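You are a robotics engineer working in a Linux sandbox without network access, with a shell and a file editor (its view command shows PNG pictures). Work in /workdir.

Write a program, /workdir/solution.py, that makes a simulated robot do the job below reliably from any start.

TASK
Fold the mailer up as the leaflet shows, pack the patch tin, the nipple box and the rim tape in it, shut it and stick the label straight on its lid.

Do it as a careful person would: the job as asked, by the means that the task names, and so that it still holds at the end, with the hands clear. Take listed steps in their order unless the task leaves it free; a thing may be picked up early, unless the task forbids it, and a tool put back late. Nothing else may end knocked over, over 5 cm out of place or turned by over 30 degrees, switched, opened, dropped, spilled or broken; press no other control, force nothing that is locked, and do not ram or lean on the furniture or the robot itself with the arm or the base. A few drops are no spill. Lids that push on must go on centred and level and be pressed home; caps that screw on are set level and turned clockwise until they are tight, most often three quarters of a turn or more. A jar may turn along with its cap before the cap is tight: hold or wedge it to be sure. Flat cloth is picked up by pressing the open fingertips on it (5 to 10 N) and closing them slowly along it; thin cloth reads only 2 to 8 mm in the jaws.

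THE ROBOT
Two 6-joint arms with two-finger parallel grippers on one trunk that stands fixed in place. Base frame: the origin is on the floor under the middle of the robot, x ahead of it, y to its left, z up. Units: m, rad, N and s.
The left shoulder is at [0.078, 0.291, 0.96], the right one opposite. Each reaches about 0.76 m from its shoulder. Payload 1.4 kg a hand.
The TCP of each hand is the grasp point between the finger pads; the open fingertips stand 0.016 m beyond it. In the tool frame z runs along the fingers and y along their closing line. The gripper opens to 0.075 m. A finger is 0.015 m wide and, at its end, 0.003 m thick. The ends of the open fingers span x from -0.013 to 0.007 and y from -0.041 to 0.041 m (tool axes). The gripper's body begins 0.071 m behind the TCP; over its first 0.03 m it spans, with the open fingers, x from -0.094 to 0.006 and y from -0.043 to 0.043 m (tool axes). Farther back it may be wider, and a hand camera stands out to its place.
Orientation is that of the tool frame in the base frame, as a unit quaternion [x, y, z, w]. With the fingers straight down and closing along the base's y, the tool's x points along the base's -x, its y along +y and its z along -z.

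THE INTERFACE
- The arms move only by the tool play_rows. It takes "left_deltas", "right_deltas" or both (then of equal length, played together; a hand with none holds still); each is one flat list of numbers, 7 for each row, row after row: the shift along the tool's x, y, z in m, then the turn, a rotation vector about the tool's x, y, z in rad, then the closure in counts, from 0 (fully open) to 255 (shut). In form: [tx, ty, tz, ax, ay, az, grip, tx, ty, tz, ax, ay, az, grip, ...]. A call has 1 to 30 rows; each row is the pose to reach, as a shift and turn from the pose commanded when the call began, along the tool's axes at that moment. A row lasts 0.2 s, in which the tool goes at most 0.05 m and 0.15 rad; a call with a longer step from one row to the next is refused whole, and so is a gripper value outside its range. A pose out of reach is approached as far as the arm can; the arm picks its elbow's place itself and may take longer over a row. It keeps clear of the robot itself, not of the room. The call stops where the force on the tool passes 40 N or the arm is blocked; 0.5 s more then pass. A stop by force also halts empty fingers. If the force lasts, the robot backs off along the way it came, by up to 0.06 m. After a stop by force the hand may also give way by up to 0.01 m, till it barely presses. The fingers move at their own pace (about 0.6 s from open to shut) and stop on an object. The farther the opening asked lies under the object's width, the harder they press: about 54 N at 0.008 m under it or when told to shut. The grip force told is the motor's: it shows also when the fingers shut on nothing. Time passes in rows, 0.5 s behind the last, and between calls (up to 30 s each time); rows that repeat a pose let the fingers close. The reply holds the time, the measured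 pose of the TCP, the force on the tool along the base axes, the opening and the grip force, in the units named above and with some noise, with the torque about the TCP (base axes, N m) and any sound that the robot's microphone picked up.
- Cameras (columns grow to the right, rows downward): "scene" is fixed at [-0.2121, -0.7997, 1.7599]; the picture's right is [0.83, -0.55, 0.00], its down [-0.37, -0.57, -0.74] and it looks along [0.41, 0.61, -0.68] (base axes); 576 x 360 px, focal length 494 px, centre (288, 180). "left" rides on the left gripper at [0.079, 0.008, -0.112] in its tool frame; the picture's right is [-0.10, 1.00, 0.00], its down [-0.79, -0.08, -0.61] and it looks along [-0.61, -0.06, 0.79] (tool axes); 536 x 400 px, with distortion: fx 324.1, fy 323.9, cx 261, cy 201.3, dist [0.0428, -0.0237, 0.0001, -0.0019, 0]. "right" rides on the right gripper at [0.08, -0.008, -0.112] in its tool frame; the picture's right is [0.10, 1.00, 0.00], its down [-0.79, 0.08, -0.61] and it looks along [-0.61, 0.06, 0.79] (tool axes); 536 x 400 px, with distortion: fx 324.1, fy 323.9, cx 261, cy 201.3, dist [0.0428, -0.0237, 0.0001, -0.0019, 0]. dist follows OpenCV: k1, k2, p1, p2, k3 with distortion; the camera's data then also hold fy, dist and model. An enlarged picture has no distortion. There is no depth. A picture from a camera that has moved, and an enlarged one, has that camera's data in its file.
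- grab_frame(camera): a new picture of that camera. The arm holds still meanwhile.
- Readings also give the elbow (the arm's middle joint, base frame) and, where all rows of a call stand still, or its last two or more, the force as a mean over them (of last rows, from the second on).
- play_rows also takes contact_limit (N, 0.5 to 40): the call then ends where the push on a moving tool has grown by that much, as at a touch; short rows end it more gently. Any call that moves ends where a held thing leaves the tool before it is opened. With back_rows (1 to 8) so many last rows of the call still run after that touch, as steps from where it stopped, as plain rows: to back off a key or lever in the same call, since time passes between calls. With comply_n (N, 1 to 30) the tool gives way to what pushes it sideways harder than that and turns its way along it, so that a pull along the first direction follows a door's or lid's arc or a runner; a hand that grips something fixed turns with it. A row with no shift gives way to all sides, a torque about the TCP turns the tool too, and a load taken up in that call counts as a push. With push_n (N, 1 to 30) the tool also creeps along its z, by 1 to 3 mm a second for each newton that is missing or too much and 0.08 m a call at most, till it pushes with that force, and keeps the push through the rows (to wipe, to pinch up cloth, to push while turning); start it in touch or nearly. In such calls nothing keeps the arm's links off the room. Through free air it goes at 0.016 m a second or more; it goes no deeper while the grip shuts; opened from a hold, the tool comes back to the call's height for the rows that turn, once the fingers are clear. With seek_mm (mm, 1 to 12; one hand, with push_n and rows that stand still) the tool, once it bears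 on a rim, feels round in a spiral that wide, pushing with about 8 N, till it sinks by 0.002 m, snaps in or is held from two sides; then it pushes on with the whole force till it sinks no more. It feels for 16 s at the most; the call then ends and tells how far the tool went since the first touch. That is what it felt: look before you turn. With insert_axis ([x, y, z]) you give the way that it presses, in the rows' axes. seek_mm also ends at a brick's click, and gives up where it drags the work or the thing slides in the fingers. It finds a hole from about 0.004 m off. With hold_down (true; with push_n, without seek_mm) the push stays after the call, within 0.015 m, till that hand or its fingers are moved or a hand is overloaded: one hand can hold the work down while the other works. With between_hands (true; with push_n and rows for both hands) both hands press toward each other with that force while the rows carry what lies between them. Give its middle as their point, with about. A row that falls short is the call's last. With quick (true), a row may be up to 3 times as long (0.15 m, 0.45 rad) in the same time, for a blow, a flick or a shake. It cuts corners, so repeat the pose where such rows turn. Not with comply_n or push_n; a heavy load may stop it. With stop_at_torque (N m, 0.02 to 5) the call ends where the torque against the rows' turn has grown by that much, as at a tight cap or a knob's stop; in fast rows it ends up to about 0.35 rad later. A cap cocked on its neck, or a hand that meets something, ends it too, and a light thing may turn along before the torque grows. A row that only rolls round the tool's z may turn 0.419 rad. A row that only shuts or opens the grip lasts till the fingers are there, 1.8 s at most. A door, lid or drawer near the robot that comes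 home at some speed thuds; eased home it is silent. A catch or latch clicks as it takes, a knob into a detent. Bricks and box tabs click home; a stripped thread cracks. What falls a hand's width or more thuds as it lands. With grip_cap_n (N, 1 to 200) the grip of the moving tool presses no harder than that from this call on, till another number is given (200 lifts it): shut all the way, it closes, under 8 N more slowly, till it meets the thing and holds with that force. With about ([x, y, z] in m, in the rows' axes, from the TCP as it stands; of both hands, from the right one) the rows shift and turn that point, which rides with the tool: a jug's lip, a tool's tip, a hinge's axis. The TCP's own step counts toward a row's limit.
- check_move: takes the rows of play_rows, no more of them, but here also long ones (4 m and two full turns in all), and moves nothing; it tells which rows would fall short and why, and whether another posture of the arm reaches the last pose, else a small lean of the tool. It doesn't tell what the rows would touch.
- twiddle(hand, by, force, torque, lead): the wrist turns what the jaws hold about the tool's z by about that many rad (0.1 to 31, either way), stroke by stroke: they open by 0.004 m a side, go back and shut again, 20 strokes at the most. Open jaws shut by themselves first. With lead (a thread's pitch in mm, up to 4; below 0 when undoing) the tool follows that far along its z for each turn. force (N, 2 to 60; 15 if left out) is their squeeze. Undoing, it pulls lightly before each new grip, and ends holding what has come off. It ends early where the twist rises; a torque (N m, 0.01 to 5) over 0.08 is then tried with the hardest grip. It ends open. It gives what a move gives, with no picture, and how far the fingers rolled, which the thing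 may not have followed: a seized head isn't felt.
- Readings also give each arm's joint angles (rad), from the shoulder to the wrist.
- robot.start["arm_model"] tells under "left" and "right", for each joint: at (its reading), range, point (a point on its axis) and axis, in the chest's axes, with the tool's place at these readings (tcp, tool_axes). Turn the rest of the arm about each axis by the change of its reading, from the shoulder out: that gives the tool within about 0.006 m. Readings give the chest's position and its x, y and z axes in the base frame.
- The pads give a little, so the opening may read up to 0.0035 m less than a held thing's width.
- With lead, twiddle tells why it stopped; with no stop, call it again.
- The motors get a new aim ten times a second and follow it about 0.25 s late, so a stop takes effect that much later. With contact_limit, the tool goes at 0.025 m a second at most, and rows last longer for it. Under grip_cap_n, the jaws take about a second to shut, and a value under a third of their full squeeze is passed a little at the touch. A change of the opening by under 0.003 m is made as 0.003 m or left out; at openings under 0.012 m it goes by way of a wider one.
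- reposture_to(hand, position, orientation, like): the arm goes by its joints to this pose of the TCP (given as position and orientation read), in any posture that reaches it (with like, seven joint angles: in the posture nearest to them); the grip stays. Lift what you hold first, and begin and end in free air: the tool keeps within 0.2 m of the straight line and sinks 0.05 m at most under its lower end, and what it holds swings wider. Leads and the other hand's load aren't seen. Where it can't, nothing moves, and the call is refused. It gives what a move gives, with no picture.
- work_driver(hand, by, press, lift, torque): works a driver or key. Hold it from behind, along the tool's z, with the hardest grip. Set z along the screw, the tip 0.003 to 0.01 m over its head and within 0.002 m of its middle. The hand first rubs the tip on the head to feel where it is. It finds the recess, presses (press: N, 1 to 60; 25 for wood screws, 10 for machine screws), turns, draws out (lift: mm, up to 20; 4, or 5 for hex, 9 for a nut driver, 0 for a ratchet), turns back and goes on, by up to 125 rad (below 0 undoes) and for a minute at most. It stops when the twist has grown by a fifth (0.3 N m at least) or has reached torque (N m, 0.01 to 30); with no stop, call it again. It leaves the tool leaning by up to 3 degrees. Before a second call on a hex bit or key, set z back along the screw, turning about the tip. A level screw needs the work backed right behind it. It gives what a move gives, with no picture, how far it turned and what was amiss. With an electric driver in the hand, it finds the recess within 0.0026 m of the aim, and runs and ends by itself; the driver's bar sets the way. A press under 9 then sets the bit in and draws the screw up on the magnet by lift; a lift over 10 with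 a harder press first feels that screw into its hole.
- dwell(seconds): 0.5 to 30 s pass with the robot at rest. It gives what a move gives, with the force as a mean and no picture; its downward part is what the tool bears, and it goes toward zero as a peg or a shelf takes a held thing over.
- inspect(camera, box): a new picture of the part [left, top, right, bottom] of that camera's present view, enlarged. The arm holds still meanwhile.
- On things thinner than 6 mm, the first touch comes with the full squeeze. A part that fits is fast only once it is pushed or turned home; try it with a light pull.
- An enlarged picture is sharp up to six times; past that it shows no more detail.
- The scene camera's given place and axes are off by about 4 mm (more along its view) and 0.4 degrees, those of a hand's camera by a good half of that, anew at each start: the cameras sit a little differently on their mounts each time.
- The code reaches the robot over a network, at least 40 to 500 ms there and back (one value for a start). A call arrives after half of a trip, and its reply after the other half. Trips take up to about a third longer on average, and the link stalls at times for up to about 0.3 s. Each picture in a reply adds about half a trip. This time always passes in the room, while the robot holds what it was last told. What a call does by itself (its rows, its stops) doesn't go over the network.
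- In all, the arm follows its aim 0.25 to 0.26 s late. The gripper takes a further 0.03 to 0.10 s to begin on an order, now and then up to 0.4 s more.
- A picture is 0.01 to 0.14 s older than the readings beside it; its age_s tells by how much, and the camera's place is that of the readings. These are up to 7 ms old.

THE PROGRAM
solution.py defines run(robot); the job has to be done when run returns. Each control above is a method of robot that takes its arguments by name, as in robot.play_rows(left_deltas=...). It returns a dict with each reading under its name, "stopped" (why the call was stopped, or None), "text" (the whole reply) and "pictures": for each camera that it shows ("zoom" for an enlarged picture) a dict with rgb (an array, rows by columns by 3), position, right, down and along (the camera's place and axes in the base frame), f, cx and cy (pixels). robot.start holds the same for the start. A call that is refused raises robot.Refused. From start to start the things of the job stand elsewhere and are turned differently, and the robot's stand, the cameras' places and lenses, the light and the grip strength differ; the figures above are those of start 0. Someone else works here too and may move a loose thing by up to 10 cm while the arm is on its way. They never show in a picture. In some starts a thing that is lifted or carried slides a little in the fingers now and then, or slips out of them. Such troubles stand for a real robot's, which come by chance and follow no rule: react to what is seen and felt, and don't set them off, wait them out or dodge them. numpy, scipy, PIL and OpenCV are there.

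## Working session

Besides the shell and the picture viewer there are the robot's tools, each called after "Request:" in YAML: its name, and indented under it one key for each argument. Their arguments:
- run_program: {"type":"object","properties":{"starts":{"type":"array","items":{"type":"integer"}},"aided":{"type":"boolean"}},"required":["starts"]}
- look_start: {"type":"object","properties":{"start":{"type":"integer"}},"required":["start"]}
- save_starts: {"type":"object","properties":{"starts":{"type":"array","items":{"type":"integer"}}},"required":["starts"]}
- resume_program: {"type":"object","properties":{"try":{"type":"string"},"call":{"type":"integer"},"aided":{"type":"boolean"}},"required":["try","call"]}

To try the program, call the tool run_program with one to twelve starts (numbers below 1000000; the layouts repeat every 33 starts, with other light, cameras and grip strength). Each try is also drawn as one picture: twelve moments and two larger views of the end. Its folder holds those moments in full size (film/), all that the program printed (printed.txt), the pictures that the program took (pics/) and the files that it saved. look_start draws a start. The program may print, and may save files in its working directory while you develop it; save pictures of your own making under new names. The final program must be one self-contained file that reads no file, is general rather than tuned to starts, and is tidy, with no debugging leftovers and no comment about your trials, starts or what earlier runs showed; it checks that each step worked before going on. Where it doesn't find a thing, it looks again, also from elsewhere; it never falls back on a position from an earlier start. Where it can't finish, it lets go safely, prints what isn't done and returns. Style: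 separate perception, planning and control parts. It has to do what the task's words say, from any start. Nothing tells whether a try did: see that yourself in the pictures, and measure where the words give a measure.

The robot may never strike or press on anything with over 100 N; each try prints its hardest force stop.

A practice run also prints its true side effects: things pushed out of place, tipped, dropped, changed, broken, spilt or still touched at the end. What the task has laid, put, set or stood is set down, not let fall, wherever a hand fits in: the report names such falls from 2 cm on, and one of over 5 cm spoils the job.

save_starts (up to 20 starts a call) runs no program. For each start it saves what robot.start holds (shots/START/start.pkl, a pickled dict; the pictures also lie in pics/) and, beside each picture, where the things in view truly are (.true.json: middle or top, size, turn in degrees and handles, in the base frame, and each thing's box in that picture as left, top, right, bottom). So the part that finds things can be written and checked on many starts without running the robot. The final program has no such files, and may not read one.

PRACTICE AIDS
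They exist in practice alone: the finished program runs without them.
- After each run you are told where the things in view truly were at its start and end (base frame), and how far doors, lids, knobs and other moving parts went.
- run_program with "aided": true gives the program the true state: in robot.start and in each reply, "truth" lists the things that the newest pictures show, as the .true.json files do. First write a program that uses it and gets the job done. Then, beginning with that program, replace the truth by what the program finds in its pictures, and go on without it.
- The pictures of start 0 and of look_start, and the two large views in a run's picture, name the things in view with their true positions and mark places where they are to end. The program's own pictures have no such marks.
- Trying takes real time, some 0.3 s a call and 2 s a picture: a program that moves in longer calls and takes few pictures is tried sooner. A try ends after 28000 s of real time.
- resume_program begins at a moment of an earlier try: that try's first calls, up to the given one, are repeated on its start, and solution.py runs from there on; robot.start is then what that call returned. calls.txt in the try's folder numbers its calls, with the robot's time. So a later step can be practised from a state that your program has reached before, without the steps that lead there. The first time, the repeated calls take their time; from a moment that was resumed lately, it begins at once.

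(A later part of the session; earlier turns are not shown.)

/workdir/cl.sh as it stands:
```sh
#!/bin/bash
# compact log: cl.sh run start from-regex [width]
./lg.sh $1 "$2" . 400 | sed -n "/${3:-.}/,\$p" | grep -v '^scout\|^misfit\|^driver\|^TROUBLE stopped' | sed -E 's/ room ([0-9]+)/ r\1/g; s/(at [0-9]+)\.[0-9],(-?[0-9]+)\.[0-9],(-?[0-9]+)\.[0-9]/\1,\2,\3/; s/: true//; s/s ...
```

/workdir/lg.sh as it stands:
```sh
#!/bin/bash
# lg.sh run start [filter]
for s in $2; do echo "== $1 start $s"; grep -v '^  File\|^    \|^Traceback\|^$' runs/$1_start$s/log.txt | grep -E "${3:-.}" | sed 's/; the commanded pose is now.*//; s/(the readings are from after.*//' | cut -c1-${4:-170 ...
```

Request:
run_program:
  starts: [2,13,12,5,9,15,16,17,18,19,20,22]
  aided: true

```text
start 2: the simulator could not run this start; take another

start 13: the program ran to its end; ended at 1762 s after 1036 calls; force stops 0; side effects: none; picture: runs/093_start13/film.png
truly, at the start (base frame, m): mailer middle [0.44, -0.063, 0.731], turned -80.0 degrees; patch tin middle [0.426, -0.381, 0.742], turned 93.0 degrees; mailer inside top [0.444, -0.063, 0.733], turned -80.0 degrees; nipple box middle [0.499, -0.38, 0.742], turned 84.0 degrees; rim tape middle [0.572, -0.384, 0.742], turned 89.0 degrees; label middle [0.468, 0.361, 0.805], turned -82.0 degrees; mailer left front ear middle [0.33, 0.029, 0.731], turned to -0.0 degrees (shut 90.0, open 0.0); mailer front wall middle [0.349, -0.08, 0.731], turned to 0.0 degrees (shut 90.0, open 0.0); mailer left outer wall middle [0.417, 0.06, 0.731], turned to -0.0 degrees (shut 90.0, open 0.0); mailer left wall top middle [0.41, 0.099, 0.731], turned to 0.0 degrees (shut 90.0, open 0.0); mailer left inner wall middle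 [0.403, 0.138, 0.731], turned to 0.0 degrees (shut 90.0, open 0.0); mailer right front ear middle [0.369, -0.188, 0.731], turned to -0.0 degrees (shut 90.0, open 0.0); mailer right inner wall middle [0.476, -0.264, 0.731], turned to 0.0 degrees (shut 90.0, open 0.0); mailer right wall top middle [0.469, -0.225, 0.731], turned to 0.0 degrees (shut 90.0, open 0.0); mailer left back ear middle [0.51, 0.062, 0.731], turned to 0.0 degrees (shut 90.0, open 0.0); mailer right outer wall middle [0.462, -0.186, 0.731], turned to -0.0 degrees (shut 90.0, open 0.0)
truly, at the end (base frame, m): label middle [0.401, -0.116, 0.804], turned -94.0 degrees; mailer right wall top middle [0.394, -0.19, 0.805], turned to 88.3 degrees (shut 90.0, open 0.0); mailer right lid wing middle [0.396, -0.182, 0.775], turned to 89.2 degrees (shut 90.0, open 0.0); mailer right outer wall middle [0.394, -0.193, 0.768], turned to 89.6 degrees (shut 90.0, open 0.0); mailer right inner wall middle [0.394, -0.186, 0.769], turned to 91.2 degrees (shut 90.0, open 0.0); mailer left wall top middle [0.406, -0.02, 0.805], turned to 80.9 degrees (shut 90.0, open 0.0); mailer lid middle [0.4, -0.105, 0.802], turned to 91.4 degrees (shut 90.0, open 0.0); mailer left outer wall middle [0.406, -0.017, 0.768], turned to 89.7 degrees (shut 90.0, open 0.0); mailer left lid wing middle [0.408, -0.028, 0.775], turned to 90.1 degrees (shut 90.0, open 0.0); mailer left inner wall middle [0.406, -0.024, 0.77], turned to 98.5 degrees (shut 90.0, open 0.0); mailer front wall middle [0.343, -0.101, 0.768], turned to 89.4 degrees (shut 90.0, open 0.0); mailer tuck flap middle [0.346, -0.101, 0.767], turned to 88.2 degrees (shut 90.0, open 0.0); spares tray middle [0.5, -0.382, 0.736], turned 89.0 degrees; mailer back wall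 middle [0.456, -0.109, 0.768], turned to 91.0 degrees (shut 90.0, open 0.0); label feeder middle [0.501, 0.368, 0.767], turned -83.0 degrees; blue nipple driver middle [0.512, 0.49, 0.796], turned -90.0 degrees
truly, parts that move: mailer left front ear turns from 90 (shut) to 0 (open) degrees: -0 at the start, -27.9 to 146.3 on the way, 89.5 at the end; mailer front wall turns from 90 (shut) to 0 (open) degrees: 0 at the start, 0 to 147 on the way, 89.4 at the end; mailer left outer wall turns from 90 (shut) to 0 (open) degrees: -0 at the start, -0 to 90.3 on the way, 89.7 at the end; mailer left wall top turns from 90 (shut) to 0 (open) degrees: 0 at the start, -0.3 to 98.5 on the way, 80.9 at the end; mailer left inner wall turns from 90 (shut) to 0 (open) degrees: 0 at the start, 0 to 108.9 on the way, 98.5 at the end; mailer right front ear turns from 90 (shut) to 0 (open) degrees: -0 at the start, -27.9 to 144.5 on the way, 89.5 at the end; mailer right inner wall turns from 90 (shut) to 0 (open) degrees: 0 at the start, -0.1 to 108.1 on the way, 91.2 at the end; mailer right wall top turns from 90 (shut) to 0 (open) degrees: 0 at the start, 0 to 98.7 on the way, 88.3 at the end
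raise_front raise_back turn_ears_in roll_sides pack crease_lid shut stick_label DONE
real 4353 s, cpu 572 s

start 12: the program ran to its end; ended at 1193 s after 659 calls; force stops 1, the hardest at 54 N; side effects: none; picture: runs/093_start12/film.png
truly, at the start (base frame, m): mailer middle [0.303, 0.088, 0.731], turned -105.0 degrees; patch tin middle [0.519, -0.379, 0.742], turned -160.0 degrees; mailer inside top [0.307, 0.087, 0.733], turned -105.0 degrees; nipple box middle [0.497, -0.31, 0.742], turned -169.0 degrees; rim tape middle [0.48, -0.238, 0.742], turned -164.0 degrees; label middle [0.338, 0.422, 0.805], turned -84.0 degrees; mailer back wall middle [0.393, 0.063, 0.731], turned to -0.0 degrees (shut 90.0, open 0.0); mailer front wall middle [0.214, 0.112, 0.731], turned to -0.0 degrees (shut 90.0, open 0.0); mailer left outer wall middle [0.336, 0.208, 0.731], turned to -0.0 degrees (shut 90.0, open 0.0); mailer left back ear middle [0.421, 0.17, 0.731], turned to 0.0 degrees (shut 90.0, open 0.0); mailer left front ear middle [0.244, 0.218, 0.731], turned to -0.0 degrees (shut 90.0, open 0.0); mailer right outer wall middle [0.271, -0.033, 0.731], turned to -0.0 degrees (shut 90.0, open 0.0); spares tray middle [0.499, -0.308, 0.736], turned -164.0 degrees; mailer right back ear middle [0.363, -0.043, 0.731], turned to 0.0 degrees (shut 90.0, open 0.0); mailer left wall top middle [0.347, 0.247, 0.731], turned to 0.0 degrees (shut 90.0, open 0.0); mailer right front ear middle [0.186, 0.006, 0.731], turned to -0.0 degrees (shut 90.0, open 0.0)
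truly, at the end (base frame, m): mailer middle [0.363, 0.03, 0.731], turned -85.0 degrees; patch tin middle [0.52, -0.379, 0.742], turned -160.0 degrees; mailer inside top [0.367, 0.03, 0.733], turned -85.0 degrees; nipple box middle [0.497, -0.311, 0.742], turned -169.0 degrees; rim tape middle [0.48, -0.238, 0.742], turned -164.0 degrees; label middle [0.338, 0.422, 0.805], turned -84.0 degrees; mailer right inner wall middle [0.373, -0.075, 0.812], turned to 69.5 degrees (shut 90.0, open 0.0); mailer right lid wing middle [0.44, -0.068, 0.858], turned to -1.5 degrees (shut 90.0, open 0.0); mailer right wall top middle [0.376, -0.106, 0.791], turned to 30.9 degrees (shut 90.0, open 0.0); mailer tuck flap middle [0.437, 0.037, 0.946], turned to 0.0 degrees (shut 90.0, open 0.0); mailer right front ear middle [0.34, -0.059, 0.766], turned to 87.0 degrees (shut 90.0, open 0.0); mailer right outer wall middle [0.373, -0.082, 0.759], turned to 49.6 degrees (shut 90.0, open 0.0); mailer right back ear middle [0.405, -0.055, 0.769], turned to 82.6 degrees (shut 90.0, open 0.0); mailer left lid wing middle [0.42, 0.14, 0.858], turned to 0.0 degrees (shut 90.0, open 0.0); mailer lid middle [0.43, 0.036, 0.859], turned to -0.4 degrees (shut 90.0, open 0.0); mailer left front ear middle [0.323, 0.116, 0.766], turned to 80.3 degrees (shut 90.0, open 0.0)
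truly, parts that move: mailer back wall turns from 90 (shut) to 0 (open) degrees: -0 at the start, -0.2 to 145.5 on the way, 85.4 at the end; mailer front wall turns from 90 (shut) to 0 (open) degrees: -0 at the start, -0 to 155.2 on the way, 90.6 at the end; mailer left outer wall turns from 90 (shut) to 0 (open) degrees: -0 at the start, -0 to 5.9 on the way, 0.5 at the end; mailer left back ear turns from 90 (shut) to 0 (open) degrees: 0 at the start, -19.6 to 144.2 on the way, 80.8 at the end; mailer left front ear turns from 90 (shut) to 0 (open) degrees: -0 at the start, -54.3 to 144 on the way, 80.3 at the end; mailer right outer wall turns from 90 (shut) to 0 (open) degrees: -0 at the start, -5 to 92.3 on the way, 49.6 at the end; mailer right back ear turns from 90 (shut) to 0 (open) degrees: 0 at the start, -21.4 to 142.4 on the way, 82.6 at the end; mailer left wall top turns from 90 (shut) to 0 (open) degrees: 0 at the start, 0 to 0.3 on the way, 0.3 at the end
raise_front raise_back turn_ears_in FAILED Trouble('a side wall does not click home (stopped in row 2 (right hand): the force on the tool passed its limit at 54 N (the readings are from after the stop))')
real 2028 s, cpu 177 s

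start 5: the program ran to its end; ended at 1858 s after 1050 calls; force stops 0; side effects: none; picture: runs/093_start5/film.png
truly, at the start (base frame, m): mailer middle [0.364, -0.01, 0.731], turned -61.0 degrees; patch tin middle [0.267, -0.363, 0.742], turned 104.0 degrees; mailer inside top [0.368, -0.008, 0.733], turned -61.0 degrees; nipple box middle [0.338, -0.349, 0.742], turned 95.0 degrees; rim tape middle [0.411, -0.341, 0.742], turned 100.0 degrees; label middle [0.356, 0.347, 0.805], turned -70.0 degrees; blue nipple driver middle [0.412, 0.49, 0.796], turned -90.0 degrees; label feeder middle [0.391, 0.36, 0.767], turned -70.0 degrees; driver holder middle [0.41, 0.49, 0.753], turned -90.0 degrees; spares tray middle [0.34, -0.351, 0.736], turned 100.0 degrees; plug rack middle [0.285, 0.53, 0.741], turned -90.0 degrees; mailer right inner wall middle [0.462, -0.189, 0.731], turned to 0.0 degrees (shut 90.0, open 0.0); mailer right front ear middle [0.336, -0.15, 0.731], turned to -0.0 degrees (shut 90.0, open 0.0); mailer right wall top middle [0.443, -0.155, 0.731], turned to 0.0 degrees (shut 90.0, open 0.0); mailer right outer wall middle [0.424, -0.12, 0.731], turned to -0.0 degrees (shut 90.0, open 0.0); front wheel middle [0.405, 0.745, 0.93], turned -90.0 degrees
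truly, at the end (base frame, m): mailer middle [0.399, -0.055, 0.731], turned -85.0 degrees; patch tin middle [0.375, -0.005, 0.741], turned -175.0 degrees; nipple box middle [0.366, -0.081, 0.741], turned 95.0 degrees; rim tape middle [0.411, -0.063, 0.741], turned 149.0 degrees; label middle [0.432, -0.087, 0.823], turned -98.0 degrees; mailer left lid wing middle [0.388, 0.022, 0.81], turned to 88.6 degrees (shut 90.0, open 0.0); mailer left wall top middle [0.392, 0.03, 0.805], turned to 86.3 degrees (shut 90.0, open 0.0); mailer tuck flap middle [0.333, -0.061, 0.848], turned to 58.5 degrees (shut 90.0, open 0.0); mailer left outer wall middle [0.392, 0.033, 0.768], turned to 89.6 degrees (shut 90.0, open 0.0); mailer lid middle [0.409, -0.054, 0.834], turned to 58.0 degrees (shut 90.0, open 0.0); mailer right lid wing middle [0.402, -0.133, 0.81], turned to 88.9 degrees (shut 90.0, open 0.0); mailer right wall top middle [0.407, -0.14, 0.805], turned to 87.3 degrees (shut 90.0, open 0.0); mailer front wall middle [0.343, -0.06, 0.768], turned to 90.6 degrees (shut 90.0, open 0.0); spares tray middle [0.34, -0.351, 0.736], turned 100.0 degrees; mailer right outer wall middle [0.407, -0.143, 0.768], turned to 89.6 degrees (shut 90.0, open 0.0); mailer back wall middle [0.455, -0.05, 0.768], turned to 90.0 degrees (shut 90.0, open 0.0)
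truly, parts that move: mailer right inner wall turns from 90 (shut) to 0 (open) degrees: 0 at the start, -0.9 to 110.6 on the way, 92.2 at the end; mailer right front ear turns from 90 (shut) to 0 (open) degrees: -0 at the start, -50.1 to 145.2 on the way, 89.5 at the end; mailer right wall top turns from 90 (shut) to 0 (open) degrees: 0 at the start, -1.2 to 99.4 on the way, 87.3 at the end; mailer right outer wall turns from 90 (shut) to 0 (open) degrees: -0 at the start, -1.9 to 93.9 on the way, 89.6 at the end; mailer left lid wing turns from 90 (shut) to 0 (open) degrees: 0 at the start, 0 to 153.3 on the way, 88.6 at the end; mailer left inner wall turns from 90 (shut) to 0 (open) degrees: 0 at the start, 0 to 107.9 on the way, 93.1 at the end; mailer front wall turns from 90 (shut) to 0 (open) degrees: 0 at the start, 0 to 154 on the way, 90.6 at the end; mailer left back ear turns from 90 (shut) to 0 (open) degrees: 0 at the start, -19.9 to 143.7 on the way, 89.5 at the end
raise_front raise_back turn_ears_in roll_sides pack crease_lid shut FAILED Trouble('the label is not pressed on (the mailer has been moved)')
real 5963 s, cpu 1088 s

start 9: the program ran to its end; ended at 1888 s after 959 calls; force stops 0; side effects: none; picture: runs/093_start9/film.png
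truly, at the start (base frame, m): mailer middle [0.399, -0.019, 0.731], turned -122.0 degrees; patch tin middle [0.48, -0.469, 0.742], turned 161.0 degrees; mailer inside top [0.402, -0.021, 0.733], turned -122.0 degrees; nipple box middle [0.506, -0.401, 0.742], turned 152.0 degrees; rim tape middle [0.539, -0.335, 0.742], turned 157.0 degrees; label middle [0.35, 0.358, 0.805], turned -94.0 degrees; blue nipple driver middle [0.412, 0.49, 0.796], turned -90.0 degrees; label feeder middle [0.387, 0.356, 0.767], turned -94.0 degrees; driver holder middle [0.41, 0.49, 0.753], turned -90.0 degrees; plug rack middle [0.285, 0.53, 0.741], turned -90.0 degrees; front wheel middle [0.405, 0.745, 0.93], turned -90.0 degrees; mailer left inner wall middle [0.508, 0.154, 0.731], turned to 0.0 degrees (shut 90.0, open 0.0); mailer left front ear middle [0.381, 0.124, 0.731], turned to -0.0 degrees (shut 90.0, open 0.0); spares tray middle [0.509, -0.4, 0.736], turned 157.0 degrees; mailer left wall top middle [0.487, 0.12, 0.731], turned to 0.0 degrees (shut 90.0, open 0.0); mailer left outer wall middle [0.466, 0.087, 0.731], turned to -0.0 degrees (shut 90.0, open 0.0)
truly, at the end (base frame, m): label middle [0.384, -0.123, 0.804], turned -96.0 degrees; mailer right wall top middle [0.378, -0.197, 0.805], turned to 89.0 degrees (shut 90.0, open 0.0); mailer left wall top middle [0.391, -0.027, 0.805], turned to 89.8 degrees (shut 90.0, open 0.0); mailer right lid wing middle [0.38, -0.189, 0.775], turned to 89.8 degrees (shut 90.0, open 0.0); mailer right outer wall middle [0.377, -0.2, 0.768], turned to 89.6 degrees (shut 90.0, open 0.0); mailer right front ear middle [0.346, -0.194, 0.767], turned to 89.5 degrees (shut 90.0, open 0.0); mailer right inner wall middle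 [0.378, -0.193, 0.769], turned to 90.5 degrees (shut 90.0, open 0.0); mailer left outer wall middle [0.392, -0.024, 0.768], turned to 89.6 degrees (shut 90.0, open 0.0); mailer left lid wing middle [0.393, -0.036, 0.775], turned to 90.6 degrees (shut 90.0, open 0.0); mailer left inner wall middle [0.391, -0.031, 0.769], turned to 89.6 degrees (shut 90.0, open 0.0); mailer lid middle [0.385, -0.112, 0.802], turned to 91.4 degrees (shut 90.0, open 0.0); label feeder middle [0.387, 0.356, 0.767], turned -94.0 degrees; mailer front wall middle [0.328, -0.107, 0.768], turned to 89.3 degrees (shut 90.0, open 0.0); mailer tuck flap middle [0.331, -0.108, 0.767], turned to 88.3 degrees (shut 90.0, open 0.0); mailer back wall middle [0.44, -0.116, 0.768], turned to 91.0 degrees (shut 90.0, open 0.0); spares tray middle [0.509, -0.4, 0.736], turned 157.0 degrees
truly, parts that move: mailer left inner wall turns from 90 (shut) to 0 (open) degrees: 0 at the start, 0 to 110.3 on the way, 89.6 at the end; mailer left front ear turns from 90 (shut) to 0 (open) degrees: -0 at the start, -48.6 to 140.7 on the way, 89.5 at the end; mailer left wall top turns from 90 (shut) to 0 (open) degrees: 0 at the start, 0 to 98.5 on the way, 89.8 at the end; mailer left outer wall turns from 90 (shut) to 0 (open) degrees: -0 at the start, -0.2 to 90.3 on the way, 89.6 at the end; mailer right inner wall turns from 90 (shut) to 0 (open) degrees: 0 at the start, -0.5 to 99.1 on the way, 90.5 at the end; mailer right wall top turns from 90 (shut) to 0 (open) degrees: 0 at the start, -0.1 to 99.3 on the way, 89 at the end; mailer right outer wall turns from 90 (shut) to 0 (open) degrees: -0 at the start, -0.1 to 92.3 on the way, 89.6 at the end; mailer right back ear turns from 90 (shut) to 0 (open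) degrees: 0 at the start, -20.2 to 140.7 on the way, 89.5 at the end
raise_front raise_back turn_ears_in roll_sides pack crease_lid shut stick_label DONE
real 4426 s, cpu 528 s

start 15: the simulator could not run this start; take another

start 16: the program ran to its end; ended at 1432 s after 840 calls; force stops 0; side effects: none; picture: runs/093_start16/film.png
truly, at the start (base frame, m): mailer middle [0.408, 0.157, 0.731], turned -58.0 degrees; patch tin middle [0.48, -0.324, 0.742], turned 164.0 degrees; mailer inside top [0.411, 0.159, 0.733], turned -58.0 degrees; nipple box middle [0.503, -0.256, 0.742], turned 155.0 degrees; rim tape middle [0.532, -0.188, 0.742], turned 160.0 degrees; label middle [0.399, 0.486, 0.805], turned -83.0 degrees; mailer front wall middle [0.329, 0.108, 0.731], turned to 0.0 degrees (shut 90.0, open 0.0); mailer left front ear middle [0.272, 0.202, 0.731], turned to -0.0 degrees (shut 90.0, open 0.0); mailer left outer wall middle [0.342, 0.263, 0.731], turned to -0.0 degrees (shut 90.0, open 0.0); mailer back wall middle [0.487, 0.206, 0.731], turned to -0.0 degrees (shut 90.0, open 0.0); mailer right front ear middle [0.388, 0.015, 0.731], turned to -0.0 degrees (shut 90.0, open 0.0); mailer left wall top middle [0.321, 0.297, 0.731], turned to 0.0 degrees (shut 90.0, open 0.0); mailer right outer wall middle [0.474, 0.051, 0.731], turned to -0.0 degrees (shut 90.0, open 0.0); mailer left back ear middle [0.428, 0.299, 0.731], turned to 0.0 degrees (shut 90.0, open 0.0); mailer right back ear middle [0.544, 0.112, 0.731], turned to 0.0 degrees (shut 90.0, open 0.0); mailer left inner wall middle [0.3, 0.33, 0.731], turned to 0.0 degrees (shut 90.0, open 0.0)
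truly, at the end (base frame, m): label middle [0.384, -0.123, 0.804], turned -95.0 degrees; mailer right wall top middle [0.375, -0.201, 0.805], turned to 88.4 degrees (shut 90.0, open 0.0); mailer right lid wing middle [0.378, -0.193, 0.775], turned to 89.2 degrees (shut 90.0, open 0.0); mailer right outer wall middle [0.375, -0.204, 0.768], turned to 89.6 degrees (shut 90.0, open 0.0); mailer right inner wall middle [0.376, -0.197, 0.769], turned to 91.0 degrees (shut 90.0, open 0.0); mailer left wall top middle [0.388, -0.031, 0.805], turned to 85.4 degrees (shut 90.0, open 0.0); mailer lid middle [0.382, -0.116, 0.802], turned to 91.4 degrees (shut 90.0, open 0.0); mailer left outer wall middle [0.389, -0.028, 0.768], turned to 89.6 degrees (shut 90.0, open 0.0); mailer left lid wing middle [0.39, -0.04, 0.775], turned to 90.4 degrees (shut 90.0, open 0.0); mailer left inner wall middle [0.388, -0.035, 0.769], turned to 94.1 degrees (shut 90.0, open 0.0); mailer front wall middle [0.325, -0.112, 0.768], turned to 89.3 degrees (shut 90.0, open 0.0); mailer tuck flap middle [0.328, -0.112, 0.767], turned to 88.3 degrees (shut 90.0, open 0.0); mailer back wall middle [0.438, -0.12, 0.768], turned to 91.0 degrees (shut 90.0, open 0.0); spares tray middle [0.505, -0.255, 0.736], turned 160.0 degrees; label feeder middle [0.435, 0.49, 0.767], turned -83.0 degrees
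truly, parts that move: mailer front wall turns from 90 (shut) to 0 (open) degrees: 0 at the start, 0 to 151.2 on the way, 89.3 at the end; mailer left front ear turns from 90 (shut) to 0 (open) degrees: -0 at the start, -39.5 to 144.1 on the way, 89.5 at the end; mailer left outer wall turns from 90 (shut) to 0 (open) degrees: -0 at the start, -0 to 90.3 on the way, 89.6 at the end; mailer back wall turns from 90 (shut) to 0 (open) degrees: -0 at the start, -0.1 to 145.5 on the way, 91 at the end; mailer right front ear turns from 90 (shut) to 0 (open) degrees: -0 at the start, -39.5 to 143.3 on the way, 89.5 at the end; mailer left wall top turns from 90 (shut) to 0 (open) degrees: 0 at the start, -0.1 to 99.1 on the way, 85.4 at the end; mailer right outer wall turns from 90 (shut) to 0 (open) degrees: -0 at the start, -0 to 92.6 on the way, 89.6 at the end; mailer left back ear turns from 90 (shut) to 0 (open) degrees: 0 at the start, -20.1 to 143.4 on the way, 89.5 at the end
raise_front raise_back turn_ears_in roll_sides pack crease_lid shut stick_label DONE
real 3806 s, cpu 553 s

start 17: the program ran to its end; ended at 1613 s after 864 calls; force stops 0; side effects: none; picture: runs/093_start17/film.png
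truly, at the start (base frame, m): mailer middle [0.378, -0.043, 0.731], turned -112.0 degrees; patch tin middle [0.466, -0.346, 0.742], turned 16.0 degrees; mailer inside top [0.382, -0.044, 0.733], turned -112.0 degrees; nipple box middle [0.483, -0.416, 0.742], turned 7.0 degrees; rim tape middle [0.494, -0.489, 0.742], turned 12.0 degrees; label middle [0.306, 0.325, 0.805], turned -102.0 degrees; blue nipple driver middle [0.362, 0.44, 0.796], turned -90.0 degrees; driver holder middle [0.36, 0.44, 0.753], turned -90.0 degrees; label feeder middle [0.343, 0.317, 0.767], turned -102.0 degrees; mailer right inner wall middle [0.3, -0.231, 0.731], turned to 0.0 degrees (shut 90.0, open 0.0); spares tray middle [0.481, -0.418, 0.736], turned 12.0 degrees; plug rack middle [0.235, 0.48, 0.741], turned -90.0 degrees; mailer right wall top middle [0.315, -0.195, 0.731], turned to 0.0 degrees (shut 90.0, open 0.0); front wheel middle [0.355, 0.695, 0.93], turned -90.0 degrees; mailer right back ear middle [0.42, -0.179, 0.731], turned to 0.0 degrees (shut 90.0, open 0.0); mailer right outer wall middle [0.33, -0.158, 0.731], turned to -0.0 degrees (shut 90.0, open 0.0)
truly, at the end (base frame, m): label middle [0.388, -0.122, 0.804], turned -94.0 degrees; mailer right wall top middle [0.384, -0.195, 0.805], turned to 84.5 degrees (shut 90.0, open 0.0); label feeder middle [0.343, 0.318, 0.767], turned -102.0 degrees; mailer right lid wing middle [0.387, -0.187, 0.775], turned to 89.9 degrees (shut 90.0, open 0.0); mailer right outer wall middle [0.384, -0.198, 0.768], turned to 89.7 degrees (shut 90.0, open 0.0); mailer right inner wall middle [0.385, -0.191, 0.769], turned to 94.9 degrees (shut 90.0, open 0.0); mailer left wall top middle [0.395, -0.025, 0.805], turned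 to 87.5 degrees (shut 90.0, open 0.0); mailer right front ear middle [0.353, -0.193, 0.767], turned to 89.5 degrees (shut 90.0, open 0.0); mailer left outer wall middle [0.395, -0.021, 0.768], turned to 89.6 degrees (shut 90.0, open 0.0); mailer lid middle [0.39, -0.11, 0.802], turned to 91.4 degrees (shut 90.0, open 0.0); mailer left lid wing middle [0.396, -0.033, 0.775], turned to 90.8 degrees (shut 90.0, open 0.0); mailer left inner wall middle [0.395, -0.028, 0.769], turned to 91.9 degrees (shut 90.0, open 0.0); spares tray middle [0.481, -0.418, 0.736], turned 12.0 degrees; mailer back wall middle [0.445, -0.113, 0.768], turned to 91.0 degrees (shut 90.0, open 0.0); mailer tuck flap middle [0.336, -0.106, 0.767], turned to 88.3 degrees (shut 90.0, open 0.0); mailer front wall middle [0.333, -0.106, 0.768], turned to 89.3 degrees (shut 90.0, open 0.0)
truly, parts that move: mailer right inner wall turns from 90 (shut) to 0 (open) degrees: 0 at the start, -2.5 to 103 on the way, 94.9 at the end; mailer right wall top turns from 90 (shut) to 0 (open) degrees: 0 at the start, -2.9 to 99.3 on the way, 84.5 at the end; mailer right back ear turns from 90 (shut) to 0 (open) degrees: 0 at the start, -9.6 to 144.7 on the way, 89.5 at the end; mailer right outer wall turns from 90 (shut) to 0 (open) degrees: -0 at the start, -6.8 to 92 on the way, 89.7 at the end; mailer right front ear turns from 90 (shut) to 0 (open) degrees: -0 at the start, -24.6 to 143.6 on the way, 89.5 at the end; mailer left inner wall turns from 90 (shut) to 0 (open) degrees: 0 at the start, 0 to 105.7 on the way, 91.9 at the end; mailer front wall turns from 90 (shut) to 0 (open) degrees: 0 at the start, 0 to 153 on the way, 89.3 at the end; mailer left front ear turns from 90 (shut) to 0 (open)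 degrees: -0 at the start, -46.4 to 141.2 on the way, 89.5 at the end
raise_front raise_back turn_ears_in roll_sides pack crease_lid shut stick_label DONE
real 3736 s, cpu 502 s

start 18: the program ran to its end; ended at 1924 s after 986 calls; force stops 2, the hardest at 53 N; side effects: none; picture: runs/093_start18/film.png
truly, at the start (base frame, m): mailer middle [0.355, 0.074, 0.731], turned -99.0 degrees; patch tin middle [0.404, -0.275, 0.742], turned 106.0 degrees; mailer inside top [0.359, 0.074, 0.733], turned -99.0 degrees; nipple box middle [0.474, -0.259, 0.742], turned 97.0 degrees; rim tape middle [0.547, -0.248, 0.742], turned 102.0 degrees; mailer front wall middle [0.263, 0.09, 0.731], turned to -0.0 degrees (shut 90.0, open 0.0); mailer left front ear middle [0.283, 0.198, 0.731], turned to -0.0 degrees (shut 90.0, open 0.0); mailer left outer wall middle [0.375, 0.198, 0.731], turned to -0.0 degrees (shut 90.0, open 0.0); mailer back wall middle [0.447, 0.059, 0.731], turned to -0.0 degrees (shut 90.0, open 0.0); mailer right front ear middle [0.246, -0.019, 0.731], turned to -0.0 degrees (shut 90.0, open 0.0); mailer right outer wall middle [0.334, -0.049, 0.731], turned to -0.0 degrees (shut 90.0, open 0.0); mailer left wall top middle [0.382, 0.237, 0.731], turned to 0.0 degrees (shut 90.0, open 0.0); mailer left back ear middle [0.463, 0.168, 0.731], turned to 0.0 degrees (shut 90.0, open 0.0); mailer right back ear middle [0.427, -0.049, 0.731], turned to 0.0 degrees (shut 90.0, open 0.0); mailer right wall top middle [0.328, -0.088, 0.731], turned to 0.0 degrees (shut 90.0, open 0.0); mailer left inner wall middle [0.388, 0.276, 0.731], turned to 0.0 degrees (shut 90.0, open 0.0)
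truly, at the end (base frame, m): mailer middle [0.386, -0.096, 0.731], turned -91.0 degrees; label middle [0.384, -0.116, 0.804], turned -90.0 degrees; mailer left wall top middle [0.387, -0.011, 0.804], turned to 92.3 degrees (shut 90.0, open 0.0); mailer right wall top middle [0.385, -0.182, 0.804], turned to 90.5 degrees (shut 90.0, open 0.0); mailer left front ear middle [0.355, -0.011, 0.767], turned to 89.5 degrees (shut 90.0, open 0.0); mailer left outer wall middle [0.387, -0.008, 0.768], turned to 89.6 degrees (shut 90.0, open 0.0); mailer left lid wing middle [0.389, -0.02, 0.775], turned to 90.1 degrees (shut 90.0, open 0.0); mailer left inner wall middle [0.387, -0.015, 0.768], turned to 87.1 degrees (shut 90.0, open 0.0); mailer right front ear middle [0.353, -0.181, 0.767], turned to 89.5 degrees (shut 90.0, open 0.0); mailer right outer wall middle [0.385, -0.185, 0.768], turned to 89.6 degrees (shut 90.0, open 0.0); mailer right lid wing middle [0.387, -0.174, 0.775], turned to 89.8 degrees (shut 90.0, open 0.0); mailer right inner wall middle [0.385, -0.178, 0.769], turned to 88.9 degrees (shut 90.0, open 0.0); mailer lid middle [0.386, -0.096, 0.802], turned to 91.4 degrees (shut 90.0, open 0.0); mailer front wall middle [0.329, -0.096, 0.768], turned to 89.3 degrees (shut 90.0, open 0.0); mailer tuck flap middle [0.332, -0.096, 0.767], turned to 88.3 degrees (shut 90.0, open 0.0); spares tray middle [0.476, -0.26, 0.736], turned 102.0 degrees
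truly, parts that move: mailer front wall turns from 90 (shut) to 0 (open) degrees: -0 at the start, -0 to 149.2 on the way, 89.3 at the end; mailer left front ear turns from 90 (shut) to 0 (open) degrees: -0 at the start, -31 to 140.3 on the way, 89.5 at the end; mailer left outer wall turns from 90 (shut) to 0 (open) degrees: -0 at the start, -0 to 90.3 on the way, 89.6 at the end; mailer back wall turns from 90 (shut) to 0 (open) degrees: -0 at the start, -0 to 145.1 on the way, 91 at the end; mailer right front ear turns from 90 (shut) to 0 (open) degrees: -0 at the start, -31 to 148.5 on the way, 89.5 at the end; mailer right outer wall turns from 90 (shut) to 0 (open) degrees: -0 at the start, -2 to 93.5 on the way, 89.6 at the end; mailer left wall top turns from 90 (shut) to 0 (open) degrees: 0 at the start, 0 to 99.7 on the way, 92.3 at the end; mailer left back ear turns from 90 (shut) to 0 (open) degrees: 0 at the start, -8.5 to 138.8 on the way, 89.5 at the end
raise_front raise_back turn_ears_in roll_sides pack crease_lid shut stick_label DONE
real 4443 s, cpu 544 s

start 19: the simulator could not run this start; take another

start 20: the program ran to its end; ended at 1604 s after 984 calls; force stops 0; side effects: none; picture: runs/093_start20/film.png
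truly, at the start (base frame, m): mailer middle [0.395, -0.106, 0.731], turned -73.0 degrees; patch tin middle [0.587, -0.389, 0.742], turned -53.0 degrees; mailer inside top [0.399, -0.105, 0.733], turned -73.0 degrees; nipple box middle [0.528, -0.43, 0.742], turned -62.0 degrees; rim tape middle [0.464, -0.467, 0.742], turned -57.0 degrees; label middle [0.462, 0.282, 0.805], turned -66.0 degrees; rim plug middle [0.367, 0.426, 0.752], turned -90.0 degrees; rim plug middle [0.367, 0.462, 0.752], turned -90.0 degrees; rim plug middle [0.403, 0.426, 0.752], turned -90.0 degrees; rim plug middle [0.403, 0.462, 0.752], turned -90.0 degrees; rim plug middle [0.367, 0.498, 0.752], turned -90.0 degrees; blue nipple driver middle [0.512, 0.44, 0.796], turned -90.0 degrees; plug rack middle [0.385, 0.48, 0.741], turned -90.0 degrees; rim plug middle [0.403, 0.498, 0.752], turned -90.0 degrees; rim plug middle [0.367, 0.534, 0.752], turned -90.0 degrees; rim plug middle [0.403, 0.534, 0.752], turned -90.0 degrees
truly, at the end (base frame, m): nipple box middle [0.377, -0.137, 0.741], turned -70.0 degrees; label middle [0.436, -0.118, 0.811], turned -92.0 degrees; mailer lid middle [0.408, -0.117, 0.813], turned to 80.4 degrees (shut 90.0, open 0.0); mailer tuck flap middle [0.356, -0.133, 0.788], turned to 98.0 degrees (shut 90.0, open 0.0); mailer left wall top middle [0.382, -0.036, 0.805], turned to 88.9 degrees (shut 90.0, open 0.0); mailer left lid wing middle [0.382, -0.044, 0.786], turned to 89.0 degrees (shut 90.0, open 0.0); mailer front wall middle [0.352, -0.134, 0.768], turned to 89.4 degrees (shut 90.0, open 0.0); mailer right wall top middle [0.432, -0.199, 0.804], turned to 92.8 degrees (shut 90.0, open 0.0); mailer right lid wing middle [0.427, -0.193, 0.786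], turned to 89.0 degrees (shut 90.0, open 0.0); mailer left inner wall middle [0.383, -0.04, 0.769], turned to 90.6 degrees (shut 90.0, open 0.0); mailer left outer wall middle [0.381, -0.033, 0.768], turned to 89.6 degrees (shut 90.0, open 0.0); mailer back wall middle [0.461, -0.102, 0.768], turned to 90.7 degrees (shut 90.0, open 0.0); mailer right inner wall middle [0.43, -0.196, 0.768], turned to 86.6 degrees (shut 90.0, open 0.0); mailer right outer wall middle [0.433, -0.202, 0.768], turned to 89.6 degrees (shut 90.0, open 0.0); label feeder middle [0.495, 0.298, 0.767], turned -66.0 degrees; blue nipple driver middle [0.512, 0.44, 0.796], turned -90.0 degrees
truly, parts that move: mailer left outer wall turns from 90 (shut) to 0 (open) degrees: -0 at the start, -0 to 90.3 on the way, 89.6 at the end; mailer left wall top turns from 90 (shut) to 0 (open) degrees: 0 at the start, 0 to 99.6 on the way, 88.9 at the end; mailer left front ear turns from 90 (shut) to 0 (open) degrees: -0 at the start, -62.4 to 147.5 on the way, 89.5 at the end; mailer left back ear turns from 90 (shut) to 0 (open) degrees: 0 at the start, -8.9 to 140.2 on the way, 89.5 at the end; mailer left inner wall turns from 90 (shut) to 0 (open) degrees: 0 at the start, 0 to 105.2 on the way, 90.6 at the end; mailer front wall turns from 90 (shut) to 0 (open) degrees: -0 at the start, -0 to 157.7 on the way, 89.4 at the end; mailer back wall turns from 90 (shut) to 0 (open) degrees: -0 at the start, -0.3 to 145.5 on the way, 90.7 at the end; mailer left lid wing turns from 90 (shut) to 0 (open) degrees: 0 at the start, 0 to 153.5 on the way, 89 at the end
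raise_front raise_back turn_ears_in roll_sides pack crease_lid shut FAILED Trouble('the label does not sit straight on the lid')
real 3645 s, cpu 445 s

start 22: the simulator could not run this start; take another
```

```bash
cd /workdir; ls -d runs/093*; for s in 2 15 19 22; do ls runs/093_start$s 2>/dev/null | tail -5; done; df -h /workdir | tail -1; du -sh runs; ./cl.sh 093 12 '== roll_sides' 170
```

```text
runs/093_start12
runs/093_start13
runs/093_start15
runs/093_start16
runs/093_start17
runs/093_start18
runs/093_start19
runs/093_start2
runs/093_start20
runs/093_start22
runs/093_start5
runs/093_start9
s36_look.look
s36_look.png
scout.views
solution.py
trace.txt
s52_look.look
s52_look.png
scout.views
solution.py
trace.txt
s33_look.look
s33_look.png
scout.views
solution.py
trace.txt
s31_look.look
s31_look.png
scout.views
solution.py
trace.txt
/dev/vda        252G  5.9G   76G   8% /
4.4G	runs
== roll_sides
roll right iR [0.021,8,0.679] r16 | left front [0.062,-0.054,0.948] r16 at 355,20,-3 
 [373] before front=82 feR=89 beR=88 oR=86 tR=47 feL=81 beL=81 at 358,35,-3 
 [382] let go front=91 back=76 oR=43 tR=21 feL=81 beL=80 at 354,23,-3 
[389] t=815 s31: at 354,24,-3 front=90 back=78 feR=93 beR=82 oR=42 tR=16 iR=16 feL=86 beL=85 0.70 WRONG 
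roll right iR [0.018,21,0.552] r10 | left beL [0.762,38,-0.058] r15 
 [411] before front=91 back=90 feR=90 beR=90 oR=90 tR=99 iR=52 feL=80 beL=86 at 354,26,-3 
 [417] closed o 90.0 t 68.8 b 180.0 r tip [ 84.4 -20.1 29. ] aim-at [ 4.5 -2.9 -1.1] F [-2.1 2.1 -0.5] w 8.5 sq 58
 [419] slid o 90.0 t 70.1 b 180.1 r tip [ 86.1 -21.7 22.5] aim-at [ 1.4 -2.5 -9.4] F [ 1.8 -1.4 28.9] w 8.5 sq 58
 [423] above o 89.9 t 69.3 b 178.7 r tip [ 82.2 -20.3 90.6] aim-at [-0.5 0.2 -0.6] F [0.5 0.4 0.2] w 4.9 sq 0
 [425] pressed o 89.9 t 69.8 b 178.7 r tip [ 84.7 -21.5 75. ] aim-at [ 9. -10.7 -9.9] F [ 0.1 -0.2 20.4] w 0.0 sq 24
 [431] closed o 90.0 t 69.2 b 180.1 r tip [ 85.3 -20.1 30.9] aim-at [-0.8 -0. -1.6] F [-0.6 0.3 -0.2] w 8.5 sq 40
 [433] slid o 90.0 t 69.9 b 180.0 r tip [ 88.2 -22.4 23.9] aim-at [ 0.2 -1.9 -10.8] F [ 2.6 -4.6 31.9] w 8.6 sq 41
 [438] above o 89.9 t 69.2 b 178.8 r tip [ 82.4 -19.8 89.9] aim-at [-0.1 -1.4 -0.1] F [-0. 0.7 0.3] w 0.0 sq 37
 [440] pressed o 89.9 t 69.7 b 178.8 r tip [ 84.3 -23.1 75. ] aim-at [ 10. -10.3 -10.1] F [ 1.5 -1.2 19.9] w 0.0 sq 37
 [446] closed o 90.1 t 67.8 b 180.0 r tip [ 85.5 -19.4 30.3] aim-at [-0. -0.8 -1. ] F [ 0.1 -1.3 -1.6] w 8.5 sq 50
 [448] slid o 90.1 t 68.2 b 180.0 r tip [ 88.2 -21.8 23.8] aim-at [ 0.4 -1.8 -10.8] F [ 3. -6.3 33.6] w 8.5 sq 50
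 [453] above o 50.1 t 52.8 b 114.6 r tip [ 83. -19.4 89.9] aim-at [ 0.3 -1.2 -0. ] F [-1.4 1.4 0.4] w 0.0 sq 16
 [455] pressed o 49.0 t 54.4 b 118.7 r tip [ 85.3 -22.1 74.3] aim-at [ 9.9 -10.6 -9.3] F [-1.2 0.9 15.2] w 0.0 sq 16
 [461] let go front=90 back=87 feR=87 beR=84 oR=49 tR=54 iR=64 feL=80 beL=81 at 359,20,-0 
[468] t=923 s34: at 358,21,-0 front=94 back=88 feR=88 beR=80 oR=49 tR=62 iR=57 feL=85 beL=86 0.71 WRONG tR=54 iR=64
roll right iR [0.009,26,1] r9 | left beL [0.769,38,-0.001] r16 
 [486] row 2 (right hand): the held thing left the tool
 [490] row 2 (right hand): F 54 N 
 [490] STOP l tip [-104.4 37.9 47.6] aim-at [ 10.3 -15.2 -12.1] F [-2. 0.8 1.2] w 2.5 sq 30
 [490] STOP r tip [56.3 -3.5 55.8] aim-at [ 15. -5.4 -12.8] F [ 3.3 -1. 9.5] w 43.9 sq 15
 [491] STOP back=92 feR=110 beR=89 oR=82 iR=116 feL=80 beL=90 at 364,40,0 
[503] t=978 s36: at 355,33,1 front=95 back=86 feR=87 beR=78 oR=48 tR=61 iR=58 feL=87 beL=86 0.68 WRONG iR=69 tR=31
roll right iR [0.007,27,0.107] r8 | left beL [0.78,35,-0.924] r14 
 [521] row 2 (right hand): the held thing left the tool
 [525] before front=91 back=90 feR=89 beR=89 oR=88 tR=55 iR=99 feL=80 beL=88 at 355,37,0 
 [530] closed o 90.3 t 62.4 b 179.8 r tip [83.1 -8.5 29.3] aim-at [ 4.3 -1. -0.2] F [-3.6 2.4 -0.7] w 8.5 sq 41
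 [532] slid o 90.3 t 62.8 b 179.8 r tip [ 85.3 -10.2 22.6] aim-at [ 1. -4. -10.] F [ 3.6 -8.2 29.3] w 8.5 sq 40
 [538] above o 52.6 t 32.8 b 105.2 r tip [80.6 -7.9 90.6] aim-at [-1.5 0.4 -0. ] F [ 1.7 -1.5 -0.6] w 0.0 sq 26
 [540] pressed o 50.2 t 38.0 b 119.1 r tip [81. -8.7 74.1] aim-at [ 10.6 -15.2 -11. ] F [-1. -1. 19.8] w 0.0 sq 26
 [543] row 2 (right hand): the force on the tool changed by as much as was asked; the commanded pose now lies on the row's line,as far along as the tool got
 [549] let go front=91 feR=88 beR=83 oR=50 tR=31 iR=70 feL=80 beL=81 at 359,32,2 
[556] t=1052 s39: at 358,32,2 front=94 back=87 feR=88 beR=79 oR=49 tR=52 iR=52 feL=85 beL=85 0.73 WRONG iR=70 tR=31
roll right iR [0.008,26,0.499] r9 | left beL [0.788,39,-0.997] r16 
 [580] before front=91 back=90 feR=89 beR=89 oR=88 tR=54 iR=99 feL=80 beL=87 at 357,33,1 
 [583] closed o 90.2 t 63.3 b 179.8 r tip [84.5 -7.5 29.9] aim-at [-0.2 -0.6 -0.2] F [-0.1 -0.9 -0.3] w 8.5 sq 43
 [585] slid o 90.3 t 63.7 b 179.8 r tip [86.8 -9.8 22.8] aim-at [ 0.8 -3.4 -10.2] F [ 4.5 -9.1 32. ] w 8.5 sq 42
 [590] above o 53.0 t 33.2 b 105.8 r tip [81.9 -7.8 89.7] aim-at [-0.8 -0.7 0.9] F [-0.1 1.7 0.2] w 0.0 sq 26
 [592] pressed o 50.3 t 38.7 b 119.0 r tip [ 82.7 -10.3 74. ] aim-at [ 10.3 -14.6 -10.8] F [ 1. -1.1 16.9] w 0.0 sq 25
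 [595] row 2 (right hand): the force on the tool changed by as much as was asked; the commanded pose now lies on the row's line,as far along as the tool got
 [601] let go front=91 feR=87 beR=83 oR=50 tR=31 iR=70 feL=80 beL=81 at 361,31,3 
[608] t=1123 s42: at 360,31,3 front=94 back=87 feR=88 beR=80 oR=49 tR=52 iR=52 feL=84 beL=85 0.71 WRONG iR=70 tR=31
roll right iR [0.009,26,0.796] r9 | left beL [0.786,39,-1] r16 
 [631] before front=91 back=89 feR=90 beR=89 oR=89 tR=56 iR=100 feL=80 beL=86 at 358,32,3 
 [634] closed o 90.2 t 63.3 b 179.8 r tip [84. -8.9 28.8] aim-at [0.3 0.1 0.9] F [-2.6 1.8 0.1] w 8.5 sq 44
 [636] slid o 90.3 t 63.8 b 179.8 r tip [ 86.6 -10.9 21.5] aim-at [ 0.4 -3.8 -9. ] F [ 2.4 -8.9 32.3] w 8.5 sq 44
 [641] above o 53.3 t 32.9 b 105.2 r tip [80.9 -8.8 90. ] aim-at [-1. -0.7 0.9] F [ 1.7 -0.2 0.2] w 0.0 sq 22
 [643] pressed o 50.4 t 38.6 b 118.9 r tip [ 82.9 -11.2 73.7] aim-at [ 8.8 -15. -10.2] F [ 1.1 -0.5 18.8] w 0.0 sq 22
 [646] row 2 (right hand): the force on the tool changed by as much as was asked; the commanded pose now lies on the row's line,as far along as the tool got
 [652] let go front=91 feR=87 beR=83 oR=50 tR=31 iR=70 feL=80 beL=81 at 363,29,5 
[659] t=1193 s45: at 362,30,5 front=93 back=87 feR=88 beR=79 oR=48 tR=52 iR=53 feL=84 beL=85 0.71 WRONG iR=70 tR=31
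<run_path>.Trouble: a side wall does not click home (stopped in row 2 (right hand): F 54 N 
```

```bash
cd /workdir && ./cl.sh 093 5 '== crease_lid' 170; ./cl.sh 093 20 '== crease_lid' 170
```

```text
== crease_lid
lead right wR [0.236,-23,0.404] r18 | left oL [-0.036,-12,-0.895] r10 
[728] t=1358 s64: at 393,-79,-9 wR=53 0.65 
crimp right wR [0.0,-45,-0.612] r17 | left front [0.053,12,0.883] r17 
 [746] wait front=90 wR=154 tR=87 feL=90 beL=90 oL=90 tL=86 iL=93 at 391,-80,-8 
[758] t=1411 s66: at 393,-75,-8 wR=88 0.67 
lead left wL [0.75,30,-0.813] r21 | right front [-0.047,-34,-0.486] r8 
[789] t=1460 s67: at 391,-73,-8 wR=83 wL=52 0.73 
crimp left wL [0.003,20,-0.569] r17 | right front [-0.048,-9,-0.054] r14 
 [809] wait front=90 feR=90 beR=90 oR=90 tR=87 iR=92 wL=153 tL=86 at 387,-87,-10 
[821] t=1507 s69: at 388,-79,-8 wR=87 wL=87 0.65 
lead left front [0.812,-1,0.268] r22 at 385,-110,-4 
[836] t=1555 s70: at 384,-107,-4 wR=89 wL=86 0.64 
lead left flap [0.434,-48,-0.973] r10 | right front [-0.034,-50,-0.338] r5 
 [852] wait front=90 lid=-10 flap=100 feR=90 beR=90 wR=89 oR=90 tR=87 iR=92 wL=88 at 383,-117,-5 
[866] t=1603 s72: at 384,-108,-4 flap=54 wR=92 wL=86 0.59 
== shut
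locate label [350. 355.2] -69 0.81
tuck right lid [-0.006,15,0.142] r14 
 [905] wait front=89 lid=91 flap=88 feR=90 wR=89 tR=87 feL=90 wL=89 tL=86 iL=93 at 380,-116,-5 
[910] t=1658 s75: at 383,-107,-5 lid=92 flap=90 wR=92 wL=86 0.65 
== stick_label
locate label [350.2 354.6] -69 0.74
peel left None [54,0.013,0.009,28,19,10,35,-0.135] r7 | right lid [51,0.023,0.204] r17 
still label [(array([4.3,0. ]),0.61),(array([ 1.4,-4.6]),0.76)]
 peeled true label [-462.6 -79.9 128.5] yaw 20.0 55 [0.807,0.913]
 laid true label [18. 2.5 87.5] yaw 0.0 12 [0.803,0.835]
laid [-6.9 4.5 0. 0. 0. 0.3] 0.74
 laid true label [22.1 1.8 90.5] yaw 6.0 7 [0.807,0.838]
laid [5.5 5.5 0. 0. 0. 8.1] 0.64
 laid true label [15.3 -1.8 89.5] yaw -1.0 7 [0.805,0.836]
laid [-0.8 -6. 0. 0. 0. 2.2] 0.49
 laid true label [15.8 4.3 87.5] yaw -3.0 7 [0.804,0.835]
laid [ -3.6 -40.4 0. 0. 0. -3.1] 0.39
 released true label [10.9 2.8 79.5] yaw -6.0 2 [0.805,0.817]
tap right lid [0.0,-0.002,0.897] r38 
TROUBLE the mailer has been moved
[1028] t=1828 s88: at 366,-66,4 0.40 
tap right lid [0.0,-0.015,0.671] r38 
TROUBLE the mailer has been moved
[1038] t=1842 s89: at 382,-57,4 0.39 
tap right lid [0.0,0.035,0.336] r38 
TROUBLE the mailer has been moved
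[1050] t=1856 s90: at 400,-46,5 0.41 
<run_path>.Trouble: the label is not pressed on (the mailer has been moved)
== crease_lid
lead right wR [0.416,-46,0.733] r21 | left oL [-0.034,-16,-0.157] r10 
[663] t=1143 s72: at 389,-24,0 wR=52 0.63 
crimp right wR [-0.0,-42,-0.792] r18 | left front [0.056,8,0.674] r15 
 [683] wait front=90 wR=154 tR=93 feL=90 beL=90 oL=90 tL=89 iL=90 at 392,-14,2 
[694] t=1192 s74: at 389,-17,1 wR=88 0.64 
lead left wL [0.623,29,-0.624] r29 | right front [-0.045,-35,-0.766] r9 
[720] t=1233 s75: at 390,-17,1 wR=87 wL=52 0.66 
crimp left wL [0.009,22,-0.505] r16 | right front [-0.029,-16,-0.086] r15 
 [737] wait front=90 feR=90 beR=90 oR=90 tR=93 iR=87 wL=153 tL=89 at 393,-21,0 
[748] t=1274 s77: at 391,-23,0 wR=87 wL=87 0.61 
lead left front [0.852,0.298,0.157] r16 at 385,-110,0 
[763] t=1305 s78: at 386,-108,0 flap=-3 wR=92 wL=85 0.62 
lead left flap [0.359,-48,-0.698] r17 | right front [-0.029,-49,-0.498] r9 
 [777] wait front=90 back=86 lid=-9 flap=99 beR=90 oR=90 tR=93 iR=87 wL=87 tL=89 at 395,-107,0 
[790] t=1348 s80: at 390,-110,0 flap=53 wR=90 wL=85 0.61 
== shut
locate label [464. 278.2] -67 0.80
tuck right lid [-0.001,10,0.663] r12 
 [828] wait front=89 lid=92 flap=88 wR=89 oR=90 tR=93 iR=87 wL=89 tL=89 iL=90 at 393,-107,0 
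[834] t=1399 s83: at 390,-109,-0 lid=92 flap=84 wR=90 wL=85 0.62 
== stick_label
locate label [464.3 277.3] -67 0.78
peel left None [59,0.012,0.007,19,18,0.486,40,-0.989] r6 | right lid [52,-0.029,0.13] r16 
still label [(array([4.8,0. ]),0.59),(array([-2.3,-3.8]),0.8)]
 peeled true label [-404.5 58.2 127.5] yaw 20.7 50 [0.811,0.908]
 laid true label [ 9.1 9. 85.5] yaw 0.7 6 [0.802,0.831]
laid [-3.8 3.1 0. 0. 0. -0.5] 0.70
 laid true label [ 3.1 15.9 89.5] yaw 15.7 11 [0.807,0.835]
laid [ -0.8 -19.1 0. 0. 0. 13.3] 0.47
 laid true label [14.8 37.1 91.5] yaw 5.7 14 [0.805,0.841]
laid [ 12. -13.3 0. 0. 0. 8.3] 0.40
 laid true label [ 8.7 49. 91.5] yaw -3.3 13 [0.806,0.839]
laid [-3.8 -4. 0. 0. 0. -2.4] 0.31
 released true label [ 7.7 46. 80.5] yaw -1.3 8 [0.803,0.82]
tap right lid [0.0,0.005,0.029] r40 
TROUBLE the mailer has been moved
[946] t=1555 s96: at 404,-111,16 0.47 
tap right lid [0.0,-0.013,0.445] r40 
[981] t=1599 s97: at 404,-118,16 0.50 
 end true label [ 8.6 30.7 79.5] yaw -18.3 9 [0.801,0.82]
label [ -2.6 26.4 0. 0. 0. -18.5] 0.61
<run_path>.Trouble: the label does not sit straight on the lid
```

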